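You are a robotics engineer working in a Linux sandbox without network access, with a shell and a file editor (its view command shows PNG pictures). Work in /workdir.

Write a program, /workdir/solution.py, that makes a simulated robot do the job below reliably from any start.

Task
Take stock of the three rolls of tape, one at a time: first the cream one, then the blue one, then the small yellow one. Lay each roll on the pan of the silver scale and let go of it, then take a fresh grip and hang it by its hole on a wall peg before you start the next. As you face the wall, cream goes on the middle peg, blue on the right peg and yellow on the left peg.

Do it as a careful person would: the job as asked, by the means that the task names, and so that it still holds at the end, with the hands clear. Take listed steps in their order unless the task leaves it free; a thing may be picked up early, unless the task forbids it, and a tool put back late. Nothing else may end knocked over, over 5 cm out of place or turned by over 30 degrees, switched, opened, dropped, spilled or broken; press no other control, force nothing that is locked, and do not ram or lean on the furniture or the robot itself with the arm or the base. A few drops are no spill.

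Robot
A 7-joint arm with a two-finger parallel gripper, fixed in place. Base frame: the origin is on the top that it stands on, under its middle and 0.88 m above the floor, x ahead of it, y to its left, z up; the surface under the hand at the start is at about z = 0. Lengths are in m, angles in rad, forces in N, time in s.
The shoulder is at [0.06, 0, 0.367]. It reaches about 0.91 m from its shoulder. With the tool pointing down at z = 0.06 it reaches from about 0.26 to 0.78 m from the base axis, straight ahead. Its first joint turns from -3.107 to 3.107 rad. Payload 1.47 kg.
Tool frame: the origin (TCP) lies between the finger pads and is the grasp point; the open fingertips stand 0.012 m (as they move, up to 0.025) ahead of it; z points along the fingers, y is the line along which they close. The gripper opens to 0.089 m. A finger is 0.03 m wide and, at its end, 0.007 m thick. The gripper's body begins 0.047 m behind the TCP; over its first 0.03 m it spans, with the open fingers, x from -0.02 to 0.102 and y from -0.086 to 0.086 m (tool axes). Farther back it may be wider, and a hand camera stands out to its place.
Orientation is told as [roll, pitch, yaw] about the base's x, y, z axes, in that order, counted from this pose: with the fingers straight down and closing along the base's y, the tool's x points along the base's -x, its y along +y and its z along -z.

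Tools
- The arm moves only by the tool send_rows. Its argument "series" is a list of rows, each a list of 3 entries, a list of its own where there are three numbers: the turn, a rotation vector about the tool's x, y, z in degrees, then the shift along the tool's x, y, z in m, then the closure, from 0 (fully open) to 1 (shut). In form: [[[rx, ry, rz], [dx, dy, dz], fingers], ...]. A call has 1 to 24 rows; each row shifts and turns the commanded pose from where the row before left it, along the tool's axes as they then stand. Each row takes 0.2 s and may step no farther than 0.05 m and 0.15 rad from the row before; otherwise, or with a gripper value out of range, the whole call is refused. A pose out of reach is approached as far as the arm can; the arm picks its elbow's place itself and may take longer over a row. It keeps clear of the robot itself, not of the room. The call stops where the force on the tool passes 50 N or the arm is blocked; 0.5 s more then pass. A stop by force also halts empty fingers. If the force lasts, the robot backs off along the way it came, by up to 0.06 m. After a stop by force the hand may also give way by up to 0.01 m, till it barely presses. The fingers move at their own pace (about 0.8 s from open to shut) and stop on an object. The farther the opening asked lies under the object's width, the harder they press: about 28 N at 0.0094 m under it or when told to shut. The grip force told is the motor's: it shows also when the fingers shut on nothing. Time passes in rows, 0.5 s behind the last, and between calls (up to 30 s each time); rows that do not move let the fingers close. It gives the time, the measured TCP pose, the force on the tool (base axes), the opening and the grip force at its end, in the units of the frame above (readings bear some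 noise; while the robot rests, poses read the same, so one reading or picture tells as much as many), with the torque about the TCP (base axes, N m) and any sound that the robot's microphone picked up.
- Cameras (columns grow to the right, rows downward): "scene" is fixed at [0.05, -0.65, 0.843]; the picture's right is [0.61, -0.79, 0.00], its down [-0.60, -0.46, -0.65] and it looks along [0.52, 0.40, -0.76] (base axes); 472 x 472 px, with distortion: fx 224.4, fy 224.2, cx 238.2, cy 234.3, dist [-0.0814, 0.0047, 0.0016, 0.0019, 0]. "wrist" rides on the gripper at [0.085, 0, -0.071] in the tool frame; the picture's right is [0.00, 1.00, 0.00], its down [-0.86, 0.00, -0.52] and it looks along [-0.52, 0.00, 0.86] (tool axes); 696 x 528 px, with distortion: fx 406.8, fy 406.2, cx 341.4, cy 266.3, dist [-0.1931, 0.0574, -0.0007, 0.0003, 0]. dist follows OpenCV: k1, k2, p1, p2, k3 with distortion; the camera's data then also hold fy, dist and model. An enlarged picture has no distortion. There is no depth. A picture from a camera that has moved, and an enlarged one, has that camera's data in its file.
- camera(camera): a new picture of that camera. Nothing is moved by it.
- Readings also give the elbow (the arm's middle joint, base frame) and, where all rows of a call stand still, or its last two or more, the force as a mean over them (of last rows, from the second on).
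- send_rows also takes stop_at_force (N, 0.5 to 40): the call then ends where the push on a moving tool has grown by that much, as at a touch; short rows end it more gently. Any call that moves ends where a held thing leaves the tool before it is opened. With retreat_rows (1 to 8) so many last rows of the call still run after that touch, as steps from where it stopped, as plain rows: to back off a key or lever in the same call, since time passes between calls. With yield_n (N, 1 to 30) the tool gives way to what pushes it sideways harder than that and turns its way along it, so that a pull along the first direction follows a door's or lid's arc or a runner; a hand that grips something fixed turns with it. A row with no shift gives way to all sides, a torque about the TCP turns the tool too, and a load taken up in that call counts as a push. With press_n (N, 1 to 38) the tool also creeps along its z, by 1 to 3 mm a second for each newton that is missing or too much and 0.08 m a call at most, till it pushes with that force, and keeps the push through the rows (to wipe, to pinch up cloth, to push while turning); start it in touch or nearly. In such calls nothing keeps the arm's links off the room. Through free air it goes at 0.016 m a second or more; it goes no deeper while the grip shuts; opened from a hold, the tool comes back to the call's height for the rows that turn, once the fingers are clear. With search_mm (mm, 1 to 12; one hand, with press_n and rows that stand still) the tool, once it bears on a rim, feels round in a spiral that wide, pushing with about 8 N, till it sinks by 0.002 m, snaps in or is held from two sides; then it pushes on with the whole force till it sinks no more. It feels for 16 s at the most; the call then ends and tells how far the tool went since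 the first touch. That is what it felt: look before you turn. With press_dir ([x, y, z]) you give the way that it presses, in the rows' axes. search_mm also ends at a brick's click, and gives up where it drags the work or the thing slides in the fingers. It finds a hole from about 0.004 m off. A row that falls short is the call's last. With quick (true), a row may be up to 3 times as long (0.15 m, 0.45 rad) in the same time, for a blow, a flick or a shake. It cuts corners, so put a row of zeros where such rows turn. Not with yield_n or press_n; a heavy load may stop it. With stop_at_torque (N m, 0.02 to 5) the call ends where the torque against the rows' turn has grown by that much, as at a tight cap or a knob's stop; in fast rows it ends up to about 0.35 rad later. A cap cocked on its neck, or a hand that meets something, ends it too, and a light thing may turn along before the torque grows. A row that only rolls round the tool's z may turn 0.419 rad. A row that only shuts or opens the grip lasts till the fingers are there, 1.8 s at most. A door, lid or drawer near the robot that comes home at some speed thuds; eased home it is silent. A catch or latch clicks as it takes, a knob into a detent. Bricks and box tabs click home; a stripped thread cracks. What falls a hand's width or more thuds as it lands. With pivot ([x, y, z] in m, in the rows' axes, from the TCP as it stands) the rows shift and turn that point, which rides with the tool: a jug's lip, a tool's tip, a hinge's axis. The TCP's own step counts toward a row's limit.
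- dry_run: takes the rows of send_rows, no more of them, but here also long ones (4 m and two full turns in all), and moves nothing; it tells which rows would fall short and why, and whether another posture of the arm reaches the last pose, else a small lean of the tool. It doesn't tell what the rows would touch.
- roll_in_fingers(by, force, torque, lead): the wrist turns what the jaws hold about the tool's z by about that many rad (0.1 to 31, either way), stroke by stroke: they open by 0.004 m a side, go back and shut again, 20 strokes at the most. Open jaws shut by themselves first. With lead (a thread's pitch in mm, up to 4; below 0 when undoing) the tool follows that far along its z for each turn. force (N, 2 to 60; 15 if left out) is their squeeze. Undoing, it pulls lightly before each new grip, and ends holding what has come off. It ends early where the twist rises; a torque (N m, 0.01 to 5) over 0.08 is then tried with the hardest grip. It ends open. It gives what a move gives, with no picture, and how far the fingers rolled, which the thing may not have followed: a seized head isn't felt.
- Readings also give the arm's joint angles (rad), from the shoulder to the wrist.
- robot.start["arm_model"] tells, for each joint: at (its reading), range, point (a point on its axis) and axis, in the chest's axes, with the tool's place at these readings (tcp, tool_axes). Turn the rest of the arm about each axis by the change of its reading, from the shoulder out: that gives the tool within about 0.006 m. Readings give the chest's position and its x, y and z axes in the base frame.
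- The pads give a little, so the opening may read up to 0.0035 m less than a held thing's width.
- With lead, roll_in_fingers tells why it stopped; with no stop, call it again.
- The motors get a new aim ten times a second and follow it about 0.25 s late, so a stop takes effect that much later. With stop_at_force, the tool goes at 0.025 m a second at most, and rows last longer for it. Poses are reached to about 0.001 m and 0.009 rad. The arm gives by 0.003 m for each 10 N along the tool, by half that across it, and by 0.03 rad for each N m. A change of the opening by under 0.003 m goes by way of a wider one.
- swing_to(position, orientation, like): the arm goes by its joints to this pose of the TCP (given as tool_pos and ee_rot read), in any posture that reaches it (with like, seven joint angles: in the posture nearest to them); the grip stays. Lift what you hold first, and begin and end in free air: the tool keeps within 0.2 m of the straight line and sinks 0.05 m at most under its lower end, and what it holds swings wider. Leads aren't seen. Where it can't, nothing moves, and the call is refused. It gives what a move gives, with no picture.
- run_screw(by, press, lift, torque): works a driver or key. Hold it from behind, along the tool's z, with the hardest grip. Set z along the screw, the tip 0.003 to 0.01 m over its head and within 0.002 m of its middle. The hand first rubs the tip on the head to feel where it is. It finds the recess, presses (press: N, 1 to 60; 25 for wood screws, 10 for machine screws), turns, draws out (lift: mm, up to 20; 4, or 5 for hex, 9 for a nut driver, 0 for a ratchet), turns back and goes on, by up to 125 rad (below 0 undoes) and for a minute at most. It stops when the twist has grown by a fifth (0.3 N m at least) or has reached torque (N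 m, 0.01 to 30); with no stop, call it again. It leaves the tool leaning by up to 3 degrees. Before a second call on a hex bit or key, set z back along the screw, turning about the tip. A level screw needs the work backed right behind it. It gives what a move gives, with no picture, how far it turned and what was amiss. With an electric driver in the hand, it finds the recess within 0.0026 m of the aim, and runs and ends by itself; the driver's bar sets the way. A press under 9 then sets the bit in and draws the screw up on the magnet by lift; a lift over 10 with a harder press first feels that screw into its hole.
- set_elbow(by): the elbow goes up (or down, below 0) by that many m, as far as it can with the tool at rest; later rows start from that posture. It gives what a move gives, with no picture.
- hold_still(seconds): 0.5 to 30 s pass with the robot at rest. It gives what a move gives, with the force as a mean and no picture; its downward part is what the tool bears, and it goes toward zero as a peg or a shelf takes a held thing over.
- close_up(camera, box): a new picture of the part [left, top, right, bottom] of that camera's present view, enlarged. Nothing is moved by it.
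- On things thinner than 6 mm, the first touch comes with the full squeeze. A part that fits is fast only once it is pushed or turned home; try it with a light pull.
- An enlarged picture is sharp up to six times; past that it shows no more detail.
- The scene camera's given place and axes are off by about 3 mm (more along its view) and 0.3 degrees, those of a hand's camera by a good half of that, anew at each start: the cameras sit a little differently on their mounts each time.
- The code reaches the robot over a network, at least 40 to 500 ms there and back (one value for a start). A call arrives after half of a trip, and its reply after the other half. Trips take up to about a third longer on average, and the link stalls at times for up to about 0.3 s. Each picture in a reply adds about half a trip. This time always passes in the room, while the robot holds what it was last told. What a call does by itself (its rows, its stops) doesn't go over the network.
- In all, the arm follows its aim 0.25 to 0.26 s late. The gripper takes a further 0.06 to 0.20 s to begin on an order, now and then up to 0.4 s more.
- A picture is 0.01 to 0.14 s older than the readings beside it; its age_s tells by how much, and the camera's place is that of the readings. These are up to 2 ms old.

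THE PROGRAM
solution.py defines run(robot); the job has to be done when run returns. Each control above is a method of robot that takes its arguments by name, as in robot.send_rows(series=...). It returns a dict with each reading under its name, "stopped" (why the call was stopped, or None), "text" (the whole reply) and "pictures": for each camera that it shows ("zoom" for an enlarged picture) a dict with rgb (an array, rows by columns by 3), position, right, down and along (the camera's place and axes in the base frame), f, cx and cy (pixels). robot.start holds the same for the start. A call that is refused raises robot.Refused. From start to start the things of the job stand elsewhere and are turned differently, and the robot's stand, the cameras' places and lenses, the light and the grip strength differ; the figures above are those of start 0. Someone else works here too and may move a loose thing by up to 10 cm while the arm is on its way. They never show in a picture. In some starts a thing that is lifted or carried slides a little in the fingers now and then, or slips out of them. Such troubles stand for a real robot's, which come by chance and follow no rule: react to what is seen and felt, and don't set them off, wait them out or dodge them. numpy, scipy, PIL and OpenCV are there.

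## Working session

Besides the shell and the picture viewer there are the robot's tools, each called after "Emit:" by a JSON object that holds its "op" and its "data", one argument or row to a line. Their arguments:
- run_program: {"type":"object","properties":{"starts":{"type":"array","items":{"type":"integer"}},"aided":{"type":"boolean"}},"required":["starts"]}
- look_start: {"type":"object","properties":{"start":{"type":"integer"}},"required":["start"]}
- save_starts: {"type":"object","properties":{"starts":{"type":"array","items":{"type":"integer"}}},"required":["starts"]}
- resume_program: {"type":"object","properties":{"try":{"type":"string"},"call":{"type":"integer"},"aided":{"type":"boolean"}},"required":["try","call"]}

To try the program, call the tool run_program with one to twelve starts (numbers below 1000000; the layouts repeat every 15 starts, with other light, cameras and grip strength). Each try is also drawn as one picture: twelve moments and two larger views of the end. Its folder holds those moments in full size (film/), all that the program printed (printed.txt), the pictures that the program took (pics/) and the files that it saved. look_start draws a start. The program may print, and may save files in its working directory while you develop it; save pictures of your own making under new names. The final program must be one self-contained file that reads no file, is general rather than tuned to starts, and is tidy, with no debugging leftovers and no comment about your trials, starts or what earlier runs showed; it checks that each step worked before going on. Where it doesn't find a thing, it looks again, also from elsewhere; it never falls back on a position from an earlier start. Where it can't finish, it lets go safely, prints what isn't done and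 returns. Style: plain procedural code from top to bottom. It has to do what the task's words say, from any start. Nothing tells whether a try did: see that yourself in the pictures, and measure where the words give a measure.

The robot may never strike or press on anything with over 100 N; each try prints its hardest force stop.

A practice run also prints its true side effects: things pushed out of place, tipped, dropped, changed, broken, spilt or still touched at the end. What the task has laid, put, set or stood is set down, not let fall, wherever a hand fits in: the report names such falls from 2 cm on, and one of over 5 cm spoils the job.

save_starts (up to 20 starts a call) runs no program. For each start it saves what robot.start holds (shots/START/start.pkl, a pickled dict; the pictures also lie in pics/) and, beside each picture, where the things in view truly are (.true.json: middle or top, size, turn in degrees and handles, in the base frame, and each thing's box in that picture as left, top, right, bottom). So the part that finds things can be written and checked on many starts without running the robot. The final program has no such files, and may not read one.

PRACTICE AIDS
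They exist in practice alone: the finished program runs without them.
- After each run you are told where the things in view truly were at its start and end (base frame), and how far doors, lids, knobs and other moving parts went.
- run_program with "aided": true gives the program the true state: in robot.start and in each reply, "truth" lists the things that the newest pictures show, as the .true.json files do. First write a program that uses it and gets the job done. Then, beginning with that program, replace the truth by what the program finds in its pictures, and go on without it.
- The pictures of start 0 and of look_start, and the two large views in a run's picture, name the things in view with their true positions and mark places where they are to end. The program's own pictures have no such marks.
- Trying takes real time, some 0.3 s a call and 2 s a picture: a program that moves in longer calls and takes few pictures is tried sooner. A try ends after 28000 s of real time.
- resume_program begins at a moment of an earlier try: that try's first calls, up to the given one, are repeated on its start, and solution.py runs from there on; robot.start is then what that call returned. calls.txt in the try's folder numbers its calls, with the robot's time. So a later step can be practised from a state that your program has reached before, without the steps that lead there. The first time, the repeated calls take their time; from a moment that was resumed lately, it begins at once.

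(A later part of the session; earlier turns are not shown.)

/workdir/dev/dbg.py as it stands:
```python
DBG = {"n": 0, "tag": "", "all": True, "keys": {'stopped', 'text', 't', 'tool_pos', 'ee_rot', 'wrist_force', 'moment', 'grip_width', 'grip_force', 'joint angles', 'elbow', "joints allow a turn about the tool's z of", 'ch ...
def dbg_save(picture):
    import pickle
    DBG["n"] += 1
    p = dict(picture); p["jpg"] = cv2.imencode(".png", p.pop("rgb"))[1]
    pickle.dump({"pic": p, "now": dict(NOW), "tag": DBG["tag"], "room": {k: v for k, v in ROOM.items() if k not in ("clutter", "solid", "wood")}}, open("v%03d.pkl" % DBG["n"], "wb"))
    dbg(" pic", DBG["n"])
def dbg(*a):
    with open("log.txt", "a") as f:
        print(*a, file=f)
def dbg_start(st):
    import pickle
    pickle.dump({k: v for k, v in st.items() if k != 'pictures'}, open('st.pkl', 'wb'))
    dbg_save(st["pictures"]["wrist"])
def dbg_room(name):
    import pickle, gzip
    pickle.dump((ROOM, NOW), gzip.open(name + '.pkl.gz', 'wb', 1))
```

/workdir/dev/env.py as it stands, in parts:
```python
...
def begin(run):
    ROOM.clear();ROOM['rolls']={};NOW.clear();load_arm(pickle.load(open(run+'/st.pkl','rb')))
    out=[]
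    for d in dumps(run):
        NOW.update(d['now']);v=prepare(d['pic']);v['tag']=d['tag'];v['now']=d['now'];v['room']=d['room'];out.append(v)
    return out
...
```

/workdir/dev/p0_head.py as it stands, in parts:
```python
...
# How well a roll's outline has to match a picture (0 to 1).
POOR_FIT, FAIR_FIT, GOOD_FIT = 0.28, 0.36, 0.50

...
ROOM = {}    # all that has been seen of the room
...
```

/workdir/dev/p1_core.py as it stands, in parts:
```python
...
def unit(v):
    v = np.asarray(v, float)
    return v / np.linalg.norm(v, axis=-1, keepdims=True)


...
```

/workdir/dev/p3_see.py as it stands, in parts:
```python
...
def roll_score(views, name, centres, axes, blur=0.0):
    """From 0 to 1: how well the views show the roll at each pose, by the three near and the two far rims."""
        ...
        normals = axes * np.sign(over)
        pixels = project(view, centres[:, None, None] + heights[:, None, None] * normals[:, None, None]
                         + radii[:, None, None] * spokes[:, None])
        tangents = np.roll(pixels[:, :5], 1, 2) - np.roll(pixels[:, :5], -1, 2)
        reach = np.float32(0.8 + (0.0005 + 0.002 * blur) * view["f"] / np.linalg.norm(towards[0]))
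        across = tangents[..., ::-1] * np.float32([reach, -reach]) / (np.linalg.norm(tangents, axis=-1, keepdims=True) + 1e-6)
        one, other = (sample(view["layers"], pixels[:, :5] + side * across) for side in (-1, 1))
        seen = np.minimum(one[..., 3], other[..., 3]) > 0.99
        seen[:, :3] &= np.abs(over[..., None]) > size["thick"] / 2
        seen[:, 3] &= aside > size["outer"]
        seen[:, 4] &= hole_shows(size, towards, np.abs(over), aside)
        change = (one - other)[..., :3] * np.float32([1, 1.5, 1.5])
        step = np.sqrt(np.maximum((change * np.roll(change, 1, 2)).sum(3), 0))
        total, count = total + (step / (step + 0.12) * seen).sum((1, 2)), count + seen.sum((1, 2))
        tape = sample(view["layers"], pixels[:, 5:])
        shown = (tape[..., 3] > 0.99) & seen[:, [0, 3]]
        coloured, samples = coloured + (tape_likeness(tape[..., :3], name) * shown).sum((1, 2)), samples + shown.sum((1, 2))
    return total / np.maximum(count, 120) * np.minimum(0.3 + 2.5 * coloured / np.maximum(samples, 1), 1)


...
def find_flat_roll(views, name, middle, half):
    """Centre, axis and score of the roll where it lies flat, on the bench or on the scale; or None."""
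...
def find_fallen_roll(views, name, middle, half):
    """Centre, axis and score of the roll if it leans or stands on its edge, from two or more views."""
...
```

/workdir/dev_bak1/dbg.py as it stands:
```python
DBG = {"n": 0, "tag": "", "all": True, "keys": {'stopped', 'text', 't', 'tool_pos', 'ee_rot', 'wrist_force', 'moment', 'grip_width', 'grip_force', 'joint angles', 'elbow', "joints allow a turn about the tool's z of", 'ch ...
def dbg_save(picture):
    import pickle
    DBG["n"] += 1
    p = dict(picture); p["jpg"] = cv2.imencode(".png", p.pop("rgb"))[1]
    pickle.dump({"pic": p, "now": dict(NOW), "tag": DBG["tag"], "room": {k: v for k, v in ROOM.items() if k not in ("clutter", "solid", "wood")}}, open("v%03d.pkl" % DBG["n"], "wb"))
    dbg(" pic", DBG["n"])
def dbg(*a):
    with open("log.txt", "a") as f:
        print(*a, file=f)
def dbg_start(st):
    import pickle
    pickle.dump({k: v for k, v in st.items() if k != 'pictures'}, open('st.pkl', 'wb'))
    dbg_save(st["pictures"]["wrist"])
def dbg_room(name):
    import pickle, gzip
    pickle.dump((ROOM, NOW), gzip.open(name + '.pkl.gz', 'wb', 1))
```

```bash
cd /workdir/dev; cat env.py u.py t14.py t12.py v1.py build.sh
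```

```text
from u import start,truth,sheet,dumps,loadpic
import pickle,glob,os,time
exec(''.join(open(f).read() for f in ['p0_head.py','dbg.py','p1_core.py','p2_pic.py','p3_see.py','p4_task.py'] if os.path.exists(f)))
np.set_printoptions(precision=4,suppress=True,linewidth=160)
def begin(run):
    ROOM.clear();ROOM['rolls']={};NOW.clear();load_arm(pickle.load(open(run+'/st.pkl','rb')))
    out=[]
    for d in dumps(run):
        NOW.update(d['now']);v=prepare(d['pic']);v['tag']=d['tag'];v['now']=d['now'];v['room']=d['room'];out.append(v)
    return out
def gridlines(im,step,col=(0,255,0)):
    im=im.copy();c=im.shape[0]//2
    for k in range(c%step,im.shape[0],step):
        im[k,::3]=col if k!=c else (255,0,0);im[::3,k]=col if k!=c else (255,0,0)
    return im
import numpy as np, pickle, json, glob, cv2
from PIL import Image
def loadpic(path):
    path=path.replace('.png','').replace('.json','')
    d=json.load(open(path+'.json'))
    p={k:(np.array(v,float) if isinstance(v,list) else v) for k,v in d.items()}
    p['rgb']=np.array(Image.open(path+'.png').convert('RGB'))
    return p
def start(s): return pickle.load(open(f'/workdir/shots/{s}/start.pkl','rb'))
def truth(s):
    seen={}
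    for c in ['scene','wrist']:
      for t in json.load(open(f'/workdir/shots/{s}/pics/000_{c}.true.json'))['things']:
        seen[(t['name'],tuple(t.get('centre',t.get('top'))))]=t
    return list(seen.values())
def KD(p):
    return np.array([[p['f'],0,p['cx']],[0,p.get('fy',p['f']),p['cy']],[0,0,1.]]),np.array(p.get('dist',np.zeros(5)),float)
def axes(p): return np.array([p['right'],p['down'],p['along']])
def proj(p,X):
    X=np.asarray(X,float).reshape(-1,3); c=(X-p['position'])@axes(p).T
    K,D=KD(p)
    return cv2.projectPoints(c,np.zeros(3),np.zeros(3),K,D)[0].reshape(-1,2)
def rays(p,uv):
    K,D=KD(p)
    n=cv2.undistortPointsIter(np.asarray(uv,float).reshape(-1,1,2),K,D,None,None,(3,50,1e-9)).reshape(-1,2)
    return np.c_[n,np.ones(len(n))]@axes(p)
def onz(p,uv,z):
    d=rays(p,uv); return p['position']+d*((z-p['position'][2])/d[:,2])[:,None]
def ortho(p,z,x0,x1,y0,y1,res):
    xs=np.arange(x0,x1,res); ys=np.arange(y1,y0,-res)
    X,Y=np.meshgrid(xs,ys); uv=proj(p,np.c_[X.ravel(),Y.ravel(),np.full(X.size,z)]).astype(np.float32).reshape(*X.shape,2)
    return cv2.remap(p['rgb'],uv[...,0],uv[...,1],cv2.INTER_LINEAR)
def sheet(ims,cols,out,size=None):
    ims=[Image.fromarray(i) if isinstance(i,np.ndarray) else (Image.open(i).convert('RGB') if isinstance(i,str) else i) for i in ims]
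    if size: ims=[i.resize((size,int(i.height*size/i.width)),Image.LANCZOS) for i in ims]
    w=max(i.width for i in ims);h=max(i.height for i in ims)
    im=Image.new('RGB',(w*cols,h*((len(ims)+cols-1)//cols)))
    for k,i in enumerate(ims): im.paste(i,(w*(k%cols),h*(k//cols)))
    im.save(out)
def dumps(run,tag=None):
    out=[]
    for f in sorted(glob.glob(run+'/v*.pkl')):
        d=pickle.load(open(f,'rb'));d['pic']['rgb']=cv2.imdecode(d['pic'].pop('jpg'),1);d['file']=f
        if tag is None or d['tag'] in tag: out.append(d)
    return out
from env import *
from multiprocessing import Pool
def job(a):
    s,pics,name,spot=a
    V=begin(f'../runs/009_start{s}');ROOM.update({k:V[12]['room'][k] for k in ('out','right','wall','scale')})
    t0=time.time();f=find_fallen_roll([V[i-1] for i in pics],name,np.array(spot if spot else V[10]['room']['rolls']['cream'][0]),.2)
    g=find_flat_roll([V[i-1] for i in pics],name,np.array(spot if spot else V[10]['room']['rolls']['cream'][0]),.2)
    return f"{a} {f[0].round(3)} {f[1].round(2)} {f[2]:.2f} flat {g and g[2]:} {time.time()-t0:.1f}s"
J=[(3,(61,62),'yellow',[.37,-.31,0]),(3,(58,62),'yellow',[.4,-.4,0]),(3,(63,65),'yellow',[.3,-.3,0]),(3,(58,62),'cream',[.4,-.3,0]),(3,(58,62),'blue',[.4,-.3,0]),(3,(46,47),'cream',[.5,0,0]),(3,(46,47),'blue',[.5,0,0]),(3,(46,47),'yellow',[.5,0,0]),
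(4,(11,12),'cream',None),(4,(11,12),'blue',None),(5,(11,12),'yellow',None),(5,(35,36),'cream',None),(5,(25,26),'cream',[.6,.3,0]),(5,(25,26),'blue',[.6,.3,0]),(5,(25,26),'yellow',[.6,.3,0]),(0,(21,22),'cream',[.1,-.6,0]),(8,(1,2),'yellow',[.2,-.2,0]),(8,(3,4),'blue',[.8,-.2,0]),(8,(3,4),'cream',[.8,-.3,0])]
for o in Pool(2).map(job,J): print(o)
# bench rolls: new score against truth
from env import *
import sys,re
from multiprocessing import Pool
def job(s):
    run=f'../runs/009_start{s}';V=begin(run);out=[]
    T=truth(s);rolls=[t for t in T if 'tape' in t['name'] and 'goal' not in t['name']]
    ROOM.update({k:V[12]['room'][k] for k in ('out','right','wall','scale')})
    for name in ROLLS:
        c0=V[9]['room']['rolls'][name][0]
        tr=min([np.array(t['centre']) for t in rolls],key=lambda c:np.linalg.norm(c-c0))
        r=[]
        for i,v in enumerate(V):
            if name not in v['room']['rolls'] and i>3 or (i>3 and np.linalg.norm(v['room']['rolls'][name][0]-c0)>.01): break
            f=find_flat_roll([v],name,c0,0.13)
            if f: r.append('%d:%.2f(%.0f)'%(i+1,f[2],1000*np.linalg.norm((f[0]-tr)[:2])))
        out.append(f'{s} {name} '+' '.join(r))
    return '\n'.join(out)
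for o in Pool(2).map(job,[0,1,3,4,5,8,10,12]): print(o)
import sys
from env import *
def draw(v,name,c,a,col):
    im=v['im'];s=ROLLS[name]
    f=c+a*np.sign(a@(v['position']-c))*s['thick']/2
    for r in (s['outer'],s['hole']):
        cv2.polylines(im,[np.round(project(v,circle(f,a,r,48))*16).astype(np.int32)],True,col,1,cv2.LINE_AA,4)
if __name__=='__main__':
  ims=[]
  for spec in sys.argv[1:]:
    run,ns=spec.split(':');V=begin('../runs/'+run)
    for n in ns.split(','):
        v=V[int(n)-1];v['im']=v['rgb'].copy()
        if v['now']['held']:
            name,c,a=v['now']['held'];draw(v,name,v['now']['place']+v['now']['axes']@c,v['now']['axes']@a,(255,0,0))
        cv2.putText(v['im'],run+' '+n,(5,20),0,.7,(255,0,255),2);ims.append(v['im'])
  sheet(ims,3,'/tmp/a.png',size=520)
cd /workdir/dev; cat p0_head.py dbg.py p1_core.py p2_pic.py p3_see.py p4_task.py > ../solution.py; python3 -m py_compile ../solution.py
```

```bash
cd /workdir/dev; cat > t14.py <<'E'
from env import *
from multiprocessing import Pool
from v1 import draw
def job(a):
    s,pics,name,spot=a
    V=begin(f'../runs/009_start{s}');ROOM.update({k:V[12]['room'][k] for k in ('out','right','wall','scale')})
    views=[V[i-1] for i in pics]
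    t0=time.time();f=find_fallen_roll(views,name,np.array(spot if spot else V[10]['room']['rolls']['cream'][0]),.2)
    g=find_flat_roll(views,name,np.array(spot if spot else V[10]['room']['rolls']['cream'][0]),.2)
    per=[round(float(roll_score([v],name,f[0][None],f[1][None])[0]),2) for v in views]
    cs=[round(float(abs(unit(v['position']-f[0])@f[1])),2) for v in views]
    return f"{a} {f[0].round(3)} {f[1].round(2)} {f[2]:.2f} per {per} cos {cs} flat {g and round(g[2],2)} {time.time()-t0:.1f}s"
J=[(3,(61,62),'yellow',[.37,-.31,0]),(3,(58,62),'yellow',[.4,-.4,0]),(3,(63,65),'yellow',[.3,-.3,0]),(3,(58,62),'cream',[.4,-.3,0]),(3,(58,62),'blue',[.4,-.3,0]),(3,(46,47),'cream',[.5,0,0]),(3,(46,47),'blue',[.5,0,0]),(3,(46,47),'yellow',[.5,0,0]),
(4,(11,12),'cream',None),(4,(11,12),'blue',None),(5,(11,12),'yellow',None),(5,(35,36),'cream',None),(5,(25,26),'cream',[.6,.3,0]),(5,(25,26),'blue',[.6,.3,0]),(5,(25,26),'yellow',[.6,.3,0]),(0,(21,22),'cream',[.1,-.6,0]),(8,(1,2),'yellow',[.2,-.2,0]),(8,(3,4),'blue',[.8,-.2,0]),(8,(3,4),'cream',[.8,-.3,0])]
for o in Pool(2).map(job,J): print(o)
E
python3 t14.py
```

```text
(3, (61, 62), 'yellow', [0.37, -0.31, 0]) [ 0.367 -0.312  0.039] [ 1.   -0.01  0.  ] 0.90 per [0.9, 0.9] cos [0.28, 0.21] flat 0.37 3.2s
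(3, (58, 62), 'yellow', [0.4, -0.4, 0]) [ 0.369 -0.312  0.029] [ 1.   -0.01 -0.01] 0.87 per [0.85, 0.89] cos [0.26, 0.22] flat 0.48 3.0s
(3, (63, 65), 'yellow', [0.3, -0.3, 0]) [ 0.366 -0.311  0.039] [1.   0.   0.04] 0.88 per [0.87, 0.88] cos [0.21, 0.57] flat 0.58 3.0s
(3, (58, 62), 'cream', [0.4, -0.3, 0]) [ 0.32  -0.165  0.05 ] [0.   0.97 0.23] 0.46 per [0.59, 0.32] cos [0.03, 0.27] flat 0.16 3.5s
(3, (58, 62), 'blue', [0.4, -0.3, 0]) [ 0.195 -0.535  0.055] [ 0.   -0.86  0.51] 0.19 per [0.19, 0.0] cos [0.02, 0.18] flat None 3.0s
(3, (46, 47), 'cream', [0.5, 0, 0]) [ 0.37  -0.154  0.081] [ 0.06 -0.75  0.66] 0.65 per [0.29, 0.24] cos [0.06, 0.04] flat 0.17 3.4s
(3, (46, 47), 'blue', [0.5, 0, 0]) [ 0.347 -0.206  0.044] [ 0.02 -0.71  0.7 ] 0.25 per [0.19, 0.07] cos [0.04, 0.03] flat None 3.2s
(3, (46, 47), 'yellow', [0.5, 0, 0]) [0.57  0.048 0.008] [-0.01 -0.01  1.  ] 0.64 per [0.66, 0.62] cos [0.98, 0.96] flat 0.64 3.2s
(4, (11, 12), 'cream', None) [0.338 0.021 0.065] [ 0.69 -0.7   0.16] 0.66 per [0.68, 0.51] cos [0.04, 0.05] flat 0.66 3.4s
(4, (11, 12), 'blue', None) [ 0.224 -0.076  0.05 ] [-0.48 -0.33  0.81] 0.50 per [0.5, 0.0] cos [0.03, 0.28] flat None 3.2s
(5, (11, 12), 'yellow', None) [0.231 0.249 0.01 ] [-0.01 -0.02  1.  ] 0.78 per [0.46, 0.8] cos [0.96, 0.8] flat 0.77 3.3s
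(5, (35, 36), 'cream', None) [0.475 0.282 0.053] [-0.02  0.99  0.16] 0.76 per [0.66, 0.75] cos [0.04, 0.04] flat 0.24 3.9s
(5, (25, 26), 'cream', [0.6, 0.3, 0]) [0.841 0.494 0.055] [-0.55  0.84 -0.01] 0.59 per [0.18, 0.04] cos [0.03, 0.18] flat 0.37 3.9s
(5, (25, 26), 'blue', [0.6, 0.3, 0]) [0.686 0.361 0.015] [-0.02  0.02  1.  ] 0.81 per [0.81, 0.82] cos [0.88, 0.98] flat 0.82 3.7s
(5, (25, 26), 'yellow', [0.6, 0.3, 0]) [0.399 0.11  0.031] [-1.    0.06 -0.  ] -0.00 per [0.0, 0.0] cos [0.32, 0.59] flat None 3.1s
(0, (21, 22), 'cream', [0.1, -0.6, 0]) [ 0.172 -0.556  0.055] [ 0.01 -1.    0.08] 0.52 per [0.68, 0.32] cos [0.05, 0.33] flat 0.4 4.4s
(8, (1, 2), 'yellow', [0.2, -0.2, 0]) [ 0.256 -0.26   0.032] [0.75 0.55 0.37] 0.28 per [0.31, 0.04] cos [0.04, 0.0] flat None 3.3s
(8, (3, 4), 'blue', [0.8, -0.2, 0]) [ 0.869 -0.305  0.062] [ 0.43  0.9  -0.06] 0.71 per [0.27, 0.75] cos [0.29, 0.02] flat 0.39 3.4s
(8, (3, 4), 'cream', [0.8, -0.3, 0]) [ 0.746 -0.369  0.063] [ 0.65  0.76 -0.01] 0.43 per [0.37, 0.5] cos [0.32, 0.02] flat 0.32 3.1s
```

```bash
cd /workdir/dev; python3 - <<'E'
s=open('p3_see.py').read()
s=s.replace("""        seen[:, :3] &= np.abs(over[..., None]) > size["thick"] / 2
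""","")
s=s.replace("""        step = np.sqrt(np.maximum((change * np.roll(change, 1, 2)).sum(3), 0))
""","""        step = np.sqrt(np.maximum((change * np.roll(change, 1, 2)).sum(3), 0))
        step *= np.abs(over[..., None]) > size["thick"] / 2 + 0.1 * np.linalg.norm(towards[0])
""")
open('p3_see.py','w').write(s)
s=open('p0_head.py').read()
s=s.replace("0.28, 0.36, 0.50","0.28, 0.42, 0.50")
open('p0_head.py','w').write(s)
E
python3 t14.py; sh build.sh
```

```text
(3, (61, 62), 'yellow', [0.37, -0.31, 0]) [ 0.367 -0.312  0.039] [ 1.   -0.01  0.  ] 0.90 per [0.9, 0.9] cos [0.28, 0.21] flat 0.37 3.5s
(3, (58, 62), 'yellow', [0.4, -0.4, 0]) [ 0.369 -0.312  0.029] [ 1.   -0.01 -0.01] 0.87 per [0.85, 0.89] cos [0.26, 0.22] flat 0.48 3.0s
(3, (63, 65), 'yellow', [0.3, -0.3, 0]) [ 0.365 -0.311  0.039] [1.   0.01 0.04] 0.88 per [0.87, 0.88] cos [0.21, 0.57] flat 0.58 3.1s
(3, (58, 62), 'cream', [0.4, -0.3, 0]) [ 0.316 -0.174  0.067] [-0.01 -0.99 -0.12] 0.38 per [0.48, 0.27] cos [0.14, 0.38] flat 0.16 3.7s
(3, (58, 62), 'blue', [0.4, -0.3, 0]) [ 0.217 -0.543  0.051] [-0.   -0.79  0.62] 0.14 per [0.14, 0.0] cos [0.14, 0.07] flat None 3.0s
(3, (46, 47), 'cream', [0.5, 0, 0]) [ 0.372 -0.157  0.066] [-0.06 -0.62  0.79] 0.48 per [0.39, 0.21] cos [0.14, 0.19] flat 0.17 3.3s
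(3, (46, 47), 'blue', [0.5, 0, 0]) [ 0.348 -0.211  0.047] [ 0.07 -0.63  0.77] 0.19 per [0.15, 0.05] cos [0.14, 0.14] flat None 3.2s
(3, (46, 47), 'yellow', [0.5, 0, 0]) [0.57  0.048 0.008] [-0.01 -0.01  1.  ] 0.64 per [0.66, 0.62] cos [0.98, 0.96] flat 0.64 3.3s
(4, (11, 12), 'cream', None) [0.338 0.013 0.046] [ 0.72 -0.65  0.25] 0.41 per [0.46, 0.26] cos [0.14, 0.15] flat 0.66 3.4s
(4, (11, 12), 'blue', None) [ 0.206 -0.121  0.069] [-0.38 -0.72  0.58] 0.55 per [0.55, 0.0] cos [0.37, 0.18] flat None 3.2s
(5, (11, 12), 'yellow', None) [0.231 0.249 0.01 ] [-0.01 -0.02  1.  ] 0.78 per [0.46, 0.8] cos [0.96, 0.8] flat 0.77 3.3s
(5, (35, 36), 'cream', None) [0.47  0.285 0.049] [-0.07  0.96  0.26] 0.67 per [0.71, 0.64] cos [0.13, 0.14] flat 0.24 3.4s
(5, (25, 26), 'cream', [0.6, 0.3, 0]) [0.587 0.246 0.058] [-0.01 -1.    0.09] 0.60 per [0.6, 0.32] cos [0.15, 0.15] flat 0.37 3.1s
(5, (25, 26), 'blue', [0.6, 0.3, 0]) [0.686 0.361 0.013] [-0.03  0.02  1.  ] 0.82 per [0.81, 0.82] cos [0.88, 0.98] flat 0.82 3.2s
(5, (25, 26), 'yellow', [0.6, 0.3, 0]) [0.396 0.11  0.031] [-0.93 -0.37 -0.  ] -0.00 per [0.0, 0.0] cos [0.53, 0.74] flat None 3.1s
(0, (21, 22), 'cream', [0.1, -0.6, 0]) [ 0.175 -0.573  0.067] [-0.01 -0.99 -0.11] 0.41 per [0.28, 0.5] cos [0.2, 0.12] flat 0.4 3.3s
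(8, (1, 2), 'yellow', [0.2, -0.2, 0]) [ 0.253 -0.263  0.032] [0.84 0.46 0.28] 0.26 per [0.29, 0.22] cos [0.12, 0.11] flat None 3.0s
(8, (3, 4), 'blue', [0.8, -0.2, 0]) [ 0.987 -0.348  0.052] [-0.29 -0.89  0.36] 0.68 per [0.0, 0.68] cos [0.34, 0.11] flat 0.4 3.0s
(8, (3, 4), 'cream', [0.8, -0.3, 0]) [ 0.747 -0.361  0.058] [ 0.78  0.62 -0.03] 0.38 per [0.35, 0.41] cos [0.46, 0.17] flat 0.32 2.9s
```

Emit:
{"op": "run_program", "data": {
  "starts": [3,5,13,14,16,17,18,19]
}}

```text
start 3: the program ran to its end; ended at 292 s after 203 calls; force stops 0; side effects: none; picture: runs/011_start3/film.png
truly, at the start (base frame, m): masking tape middle [0.516, -0.081, 0.013], turned -155.0 degrees; parts scale pan top [0.298, -0.086, 0.018], turned -90.0 degrees; middle wall peg top [0.25, -0.53, 0.443], turned 180.0 degrees; masking tape middle [0.057, -0.26, 0.013], turned -95.0 degrees; insulating tape middle [0.57, 0.049, 0.01], turned 170.0 degrees; left wall peg top [0.45, -0.53, 0.443], turned 180.0 degrees
truly, at the end (base frame, m): masking tape middle [0.249, -0.513, 0.405], turned 177.0 degrees; parts scale pan top [0.298, -0.086, 0.018], turned -90.0 degrees; middle wall peg top [0.25, -0.53, 0.443], turned 180.0 degrees; masking tape middle [0.05, -0.514, 0.406], turned -5.0 degrees; right wall peg top [0.05, -0.53, 0.443], turned 180.0 degrees; insulating tape middle [0.45, -0.515, 0.427], turned 152.0 degrees; left wall peg top [0.45, -0.53, 0.443], turned 180.0 degrees
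truly, parts that move: spray bottle trigger turns from 0 (shut) to 20 (open) degrees: -0 at the start, -0 to -0 on the way, -0 at the end; right side bench drawer slides from 0 (shut) to 465 (open) mm: 0 at the start, 0 to 0 on the way, 0 at the end; parts scale tare button slides from 0 (shut) to 2 (open) mm: -0 at the start, -0 to -0 on the way, -0 at the end

start 5: the program ran to its end; ended at 344 s after 201 calls; force stops 0; side effects: none; picture: runs/011_start5/film.png
truly, at the start (base frame, m): masking tape middle [0.379, 0.2, 0.013], turned 90.0 degrees; parts scale pan top [0.541, 0.16, 0.018], turned 90.0 degrees; middle wall peg top [0.45, 0.53, 0.443], turned 0.0 degrees; masking tape middle [0.686, 0.36, 0.013], turned 161.0 degrees; right wall peg top [0.65, 0.53, 0.443], turned 0.0 degrees; insulating tape middle [0.231, 0.248, 0.01], turned 86.0 degrees; left wall peg top [0.25, 0.53, 0.443], turned 0.0 degrees
truly, at the end (base frame, m): masking tape middle [0.449, 0.517, 0.406], turned 177.0 degrees; parts scale pan top [0.541, 0.16, 0.018], turned 90.0 degrees; middle wall peg top [0.45, 0.53, 0.443], turned 0.0 degrees; masking tape middle [0.65, 0.517, 0.406], turned 179.0 degrees; right wall peg top [0.65, 0.53, 0.443], turned 0.0 degrees; insulating tape middle [0.249, 0.516, 0.426], turned 2.0 degrees; left wall peg top [0.25, 0.53, 0.443], turned 0.0 degrees; red reject bin middle [0.459, 0.415, 0.05], turned 0.0 degrees; green pass bin middle [0.259, 0.415, 0.05], turned 0.0 degrees
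truly, parts that move: spray bottle trigger turns from 0 (shut) to 20 (open) degrees: -0 at the start, -0 to -0 on the way, -0 at the end; right side bench drawer slides from 0 (shut) to 465 (open) mm: 0 at the start, 0 to 0 on the way, 0 at the end; parts scale tare button slides from 0 (shut) to 2 (open) mm: -0 at the start, -0 to -0 on the way, -0 at the end

start 13: the program ran to its end; ended at 410 s after 240 calls; force stops 0; side effects: none; picture: runs/011_start13/film.png
truly, at the start (base frame, m): masking tape middle [0.522, -0.015, 0.013], turned -96.0 degrees; parts scale pan top [0.298, 0.032, 0.018], turned -90.0 degrees; middle wall peg top [0.25, -0.53, 0.443], turned 180.0 degrees; masking tape middle [0.129, -0.181, 0.013], turned -20.0 degrees; insulating tape middle [0.694, 0.011, 0.01], turned 5.0 degrees; left wall peg top [0.45, -0.53, 0.443], turned 180.0 degrees
truly, at the end (base frame, m): masking tape middle [0.25, -0.531, 0.405], turned 168.0 degrees; parts scale pan top [0.298, 0.032, 0.018], turned -90.0 degrees; middle wall peg top [0.25, -0.53, 0.443], turned 180.0 degrees; masking tape middle [0.05, -0.523, 0.405], turned 6.0 degrees; right wall peg top [0.05, -0.53, 0.443], turned 180.0 degrees; insulating tape middle [0.449, -0.528, 0.426], turned -10.0 degrees; left wall peg top [0.45, -0.53, 0.443], turned 180.0 degrees
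truly, parts that move: right side bench drawer slides from 0 (shut) to 465 (open) mm: 0 at the start, 0 to 0 on the way, 0 at the end; parts scale tare button slides from 0 (shut) to 2 (open) mm: -0 at the start, -0 to -0 on the way, -0 at the end

start 14: the program ran to its end; ended at 374 s after 222 calls; force stops 0; side effects: none; picture: runs/011_start14/film.png
truly, at the start (base frame, m): masking tape middle [0.475, -0.04, 0.013], turned 175.0 degrees; parts scale pan top [0.298, -0.043, 0.018], turned -90.0 degrees; middle wall peg top [0.25, -0.53, 0.443], turned -180.0 degrees; masking tape middle [0.073, -0.295, 0.013], turned 146.0 degrees; right wall peg top [0.05, -0.53, 0.443], turned -180.0 degrees; insulating tape middle [0.604, -0.017, 0.01], turned -2.0 degrees; left wall peg top [0.45, -0.53, 0.443], turned -180.0 degrees
truly, at the end (base frame, m): masking tape middle [0.25, -0.517, 0.406], turned -13.0 degrees; parts scale pan top [0.298, -0.043, 0.018], turned -90.0 degrees; middle wall peg top [0.25, -0.53, 0.443], turned -180.0 degrees; masking tape middle [0.049, -0.517, 0.406], turned -168.0 degrees; right wall peg top [0.05, -0.53, 0.443], turned -180.0 degrees; insulating tape middle [0.45, -0.516, 0.426], turned 1.0 degrees; left wall peg top [0.45, -0.53, 0.443], turned -180.0 degrees
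truly, parts that move: right side bench drawer slides from 0 (shut) to 465 (open) mm: 0 at the start, 0 to 0 on the way, 0 at the end; parts scale tare button slides from 0 (shut) to 2 (open) mm: -0 at the start, -0 to -0 on the way, -0 at the end

start 16: the program ran to its end; ended at 306 s after 216 calls; force stops 0; side effects: none; picture: runs/011_start16/film.png
truly, at the start (base frame, m): masking tape middle [0.216, 0.076, 0.013], turned 136.0 degrees; parts scale pan top [0.453, 0.16, 0.018], turned 90.0 degrees; middle wall peg top [0.45, 0.53, 0.443], turned 0.0 degrees; masking tape middle [0.697, 0.171, 0.013], turned 162.0 degrees; right wall peg top [0.65, 0.53, 0.443], turned 0.0 degrees; insulating tape middle [0.189, 0.206, 0.01], turned -98.0 degrees; left wall peg top [0.25, 0.53, 0.443], turned 0.0 degrees
truly, at the end (base frame, m): masking tape middle [0.45, 0.525, 0.405], turned -16.0 degrees; parts scale pan top [0.453, 0.16, 0.018], turned 90.0 degrees; middle wall peg top [0.45, 0.53, 0.443], turned 0.0 degrees; masking tape middle [0.649, 0.506, 0.405], turned -179.0 degrees; right wall peg top [0.65, 0.53, 0.443], turned 0.0 degrees; insulating tape middle [0.25, 0.527, 0.426], turned -179.0 degrees; left wall peg top [0.25, 0.53, 0.443], turned 0.0 degrees; red reject bin middle [0.371, 0.415, 0.05], turned 0.0 degrees
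truly, parts that move: spray bottle trigger turns from 0 (shut) to 20 (open) degrees: -0 at the start, -0 to -0 on the way, -0 at the end; right side bench drawer slides from 0 (shut) to 465 (open) mm: 0 at the start, 0 to 0 on the way, 0 at the end; parts scale tare button slides from 0 (shut) to 2 (open) mm: -0 at the start, -0 to -0 on the way, -0 at the end

start 17: the program ran to its end; ended at 337 s after 201 calls; force stops 0; side effects: none; picture: runs/011_start17/film.png
truly, at the start (base frame, m): masking tape middle [0.448, -0.23, 0.013], turned 171.0 degrees; parts scale pan top [0.248, -0.213, 0.018], turned -90.0 degrees; middle wall peg top [0.2, -0.53, 0.443], turned -180.0 degrees; masking tape middle [0.104, -0.443, 0.013], turned 36.0 degrees; right wall peg top [0.0, -0.53, 0.443], turned -180.0 degrees; insulating tape middle [0.6, -0.217, 0.01], turned 53.0 degrees; left wall peg top [0.4, -0.53, 0.443], turned -180.0 degrees
truly, at the end (base frame, m): masking tape middle [0.2, -0.514, 0.405], turned -12.0 degrees; parts scale pan top [0.248, -0.213, 0.018], turned -90.0 degrees; middle wall peg top [0.2, -0.53, 0.443], turned -180.0 degrees; masking tape middle [0.0, -0.534, 0.405], turned 177.0 degrees; right wall peg top [0.0, -0.53, 0.443], turned -180.0 degrees; insulating tape middle [0.4, -0.513, 0.427], turned 2.0 degrees; left wall peg top [0.4, -0.53, 0.443], turned -180.0 degrees; red reject bin middle [0.33, -0.468, 0.05], turned -180.0 degrees
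truly, parts that move: right side bench drawer slides from 0 (shut) to 465 (open) mm: 0 at the start, 0 to 0 on the way, 0 at the end; parts scale tare button slides from 0 (shut) to 2 (open) mm: -0 at the start, -0 to -0 on the way, -0 at the end

start 18: the program ran to its end; ended at 365 s after 226 calls; force stops 0; side effects: none; picture: runs/011_start18/film.png
truly, at the start (base frame, m): masking tape middle [0.516, -0.081, 0.013], turned -155.0 degrees; parts scale pan top [0.298, -0.086, 0.018], turned -90.0 degrees; middle wall peg top [0.25, -0.53, 0.443], turned -180.0 degrees; masking tape middle [0.057, -0.26, 0.013], turned -95.0 degrees; right wall peg top [0.05, -0.53, 0.443], turned -180.0 degrees; insulating tape middle [0.57, 0.049, 0.01], turned 170.0 degrees; left wall peg top [0.45, -0.53, 0.443], turned -180.0 degrees
truly, at the end (base frame, m): masking tape middle [0.25, -0.528, 0.405], turned -12.0 degrees; parts scale pan top [0.298, -0.086, 0.018], turned -90.0 degrees; middle wall peg top [0.25, -0.53, 0.443], turned -180.0 degrees; masking tape middle [0.05, -0.528, 0.405], turned -1.0 degrees; right wall peg top [0.05, -0.53, 0.443], turned -180.0 degrees; insulating tape middle [0.45, -0.514, 0.427], turned -168.0 degrees; left wall peg top [0.45, -0.53, 0.443], turned -180.0 degrees; red reject bin middle [0.38, -0.341, 0.05], turned -180.0 degrees
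truly, parts that move: right side bench drawer slides from 0 (shut) to 465 (open) mm: 0 at the start, 0 to 0 on the way, 0 at the end; parts scale tare button slides from 0 (shut) to 2 (open) mm: -0 at the start, -0 to -0 on the way, -0 at the end

start 19: the program ran to its end; ended at 314 s after 205 calls; force stops 0; side effects: none; picture: runs/011_start19/film.png
truly, at the start (base frame, m): masking tape middle [0.415, 0.132, 0.013], turned -45.0 degrees; parts scale pan top [0.272, 0.046, 0.018], turned -45.0 degrees; middle wall peg top [0.552, -0.198, 0.443], turned -135.0 degrees; masking tape middle [0.144, -0.205, 0.013], turned 3.0 degrees; right wall peg top [0.41, -0.339, 0.443], turned -135.0 degrees; insulating tape middle [0.345, 0.31, 0.01], turned 140.0 degrees; left wall peg top [0.693, -0.056, 0.443], turned -135.0 degrees
truly, at the end (base frame, m): masking tape middle [0.54, -0.187, 0.405], turned -147.0 degrees; parts scale pan top [0.272, 0.046, 0.018], turned -45.0 degrees; middle wall peg top [0.552, -0.198, 0.443], turned -135.0 degrees; masking tape middle [0.406, -0.335, 0.405], turned -122.0 degrees; right wall peg top [0.41, -0.339, 0.443], turned -135.0 degrees; insulating tape middle [0.68, -0.044, 0.427], turned 46.0 degrees; left wall peg top [0.693, -0.056, 0.443], turned -135.0 degrees
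truly, parts that move: parts scale tare button slides from 0 (shut) to 2 (open) mm: -0 at the start, -0 to -0 on the way, -0 at the end; spray bottle trigger turns from 0 (shut) to 20 (open) degrees: -0 at the start, -0 to -0 on the way, -0 at the end
```

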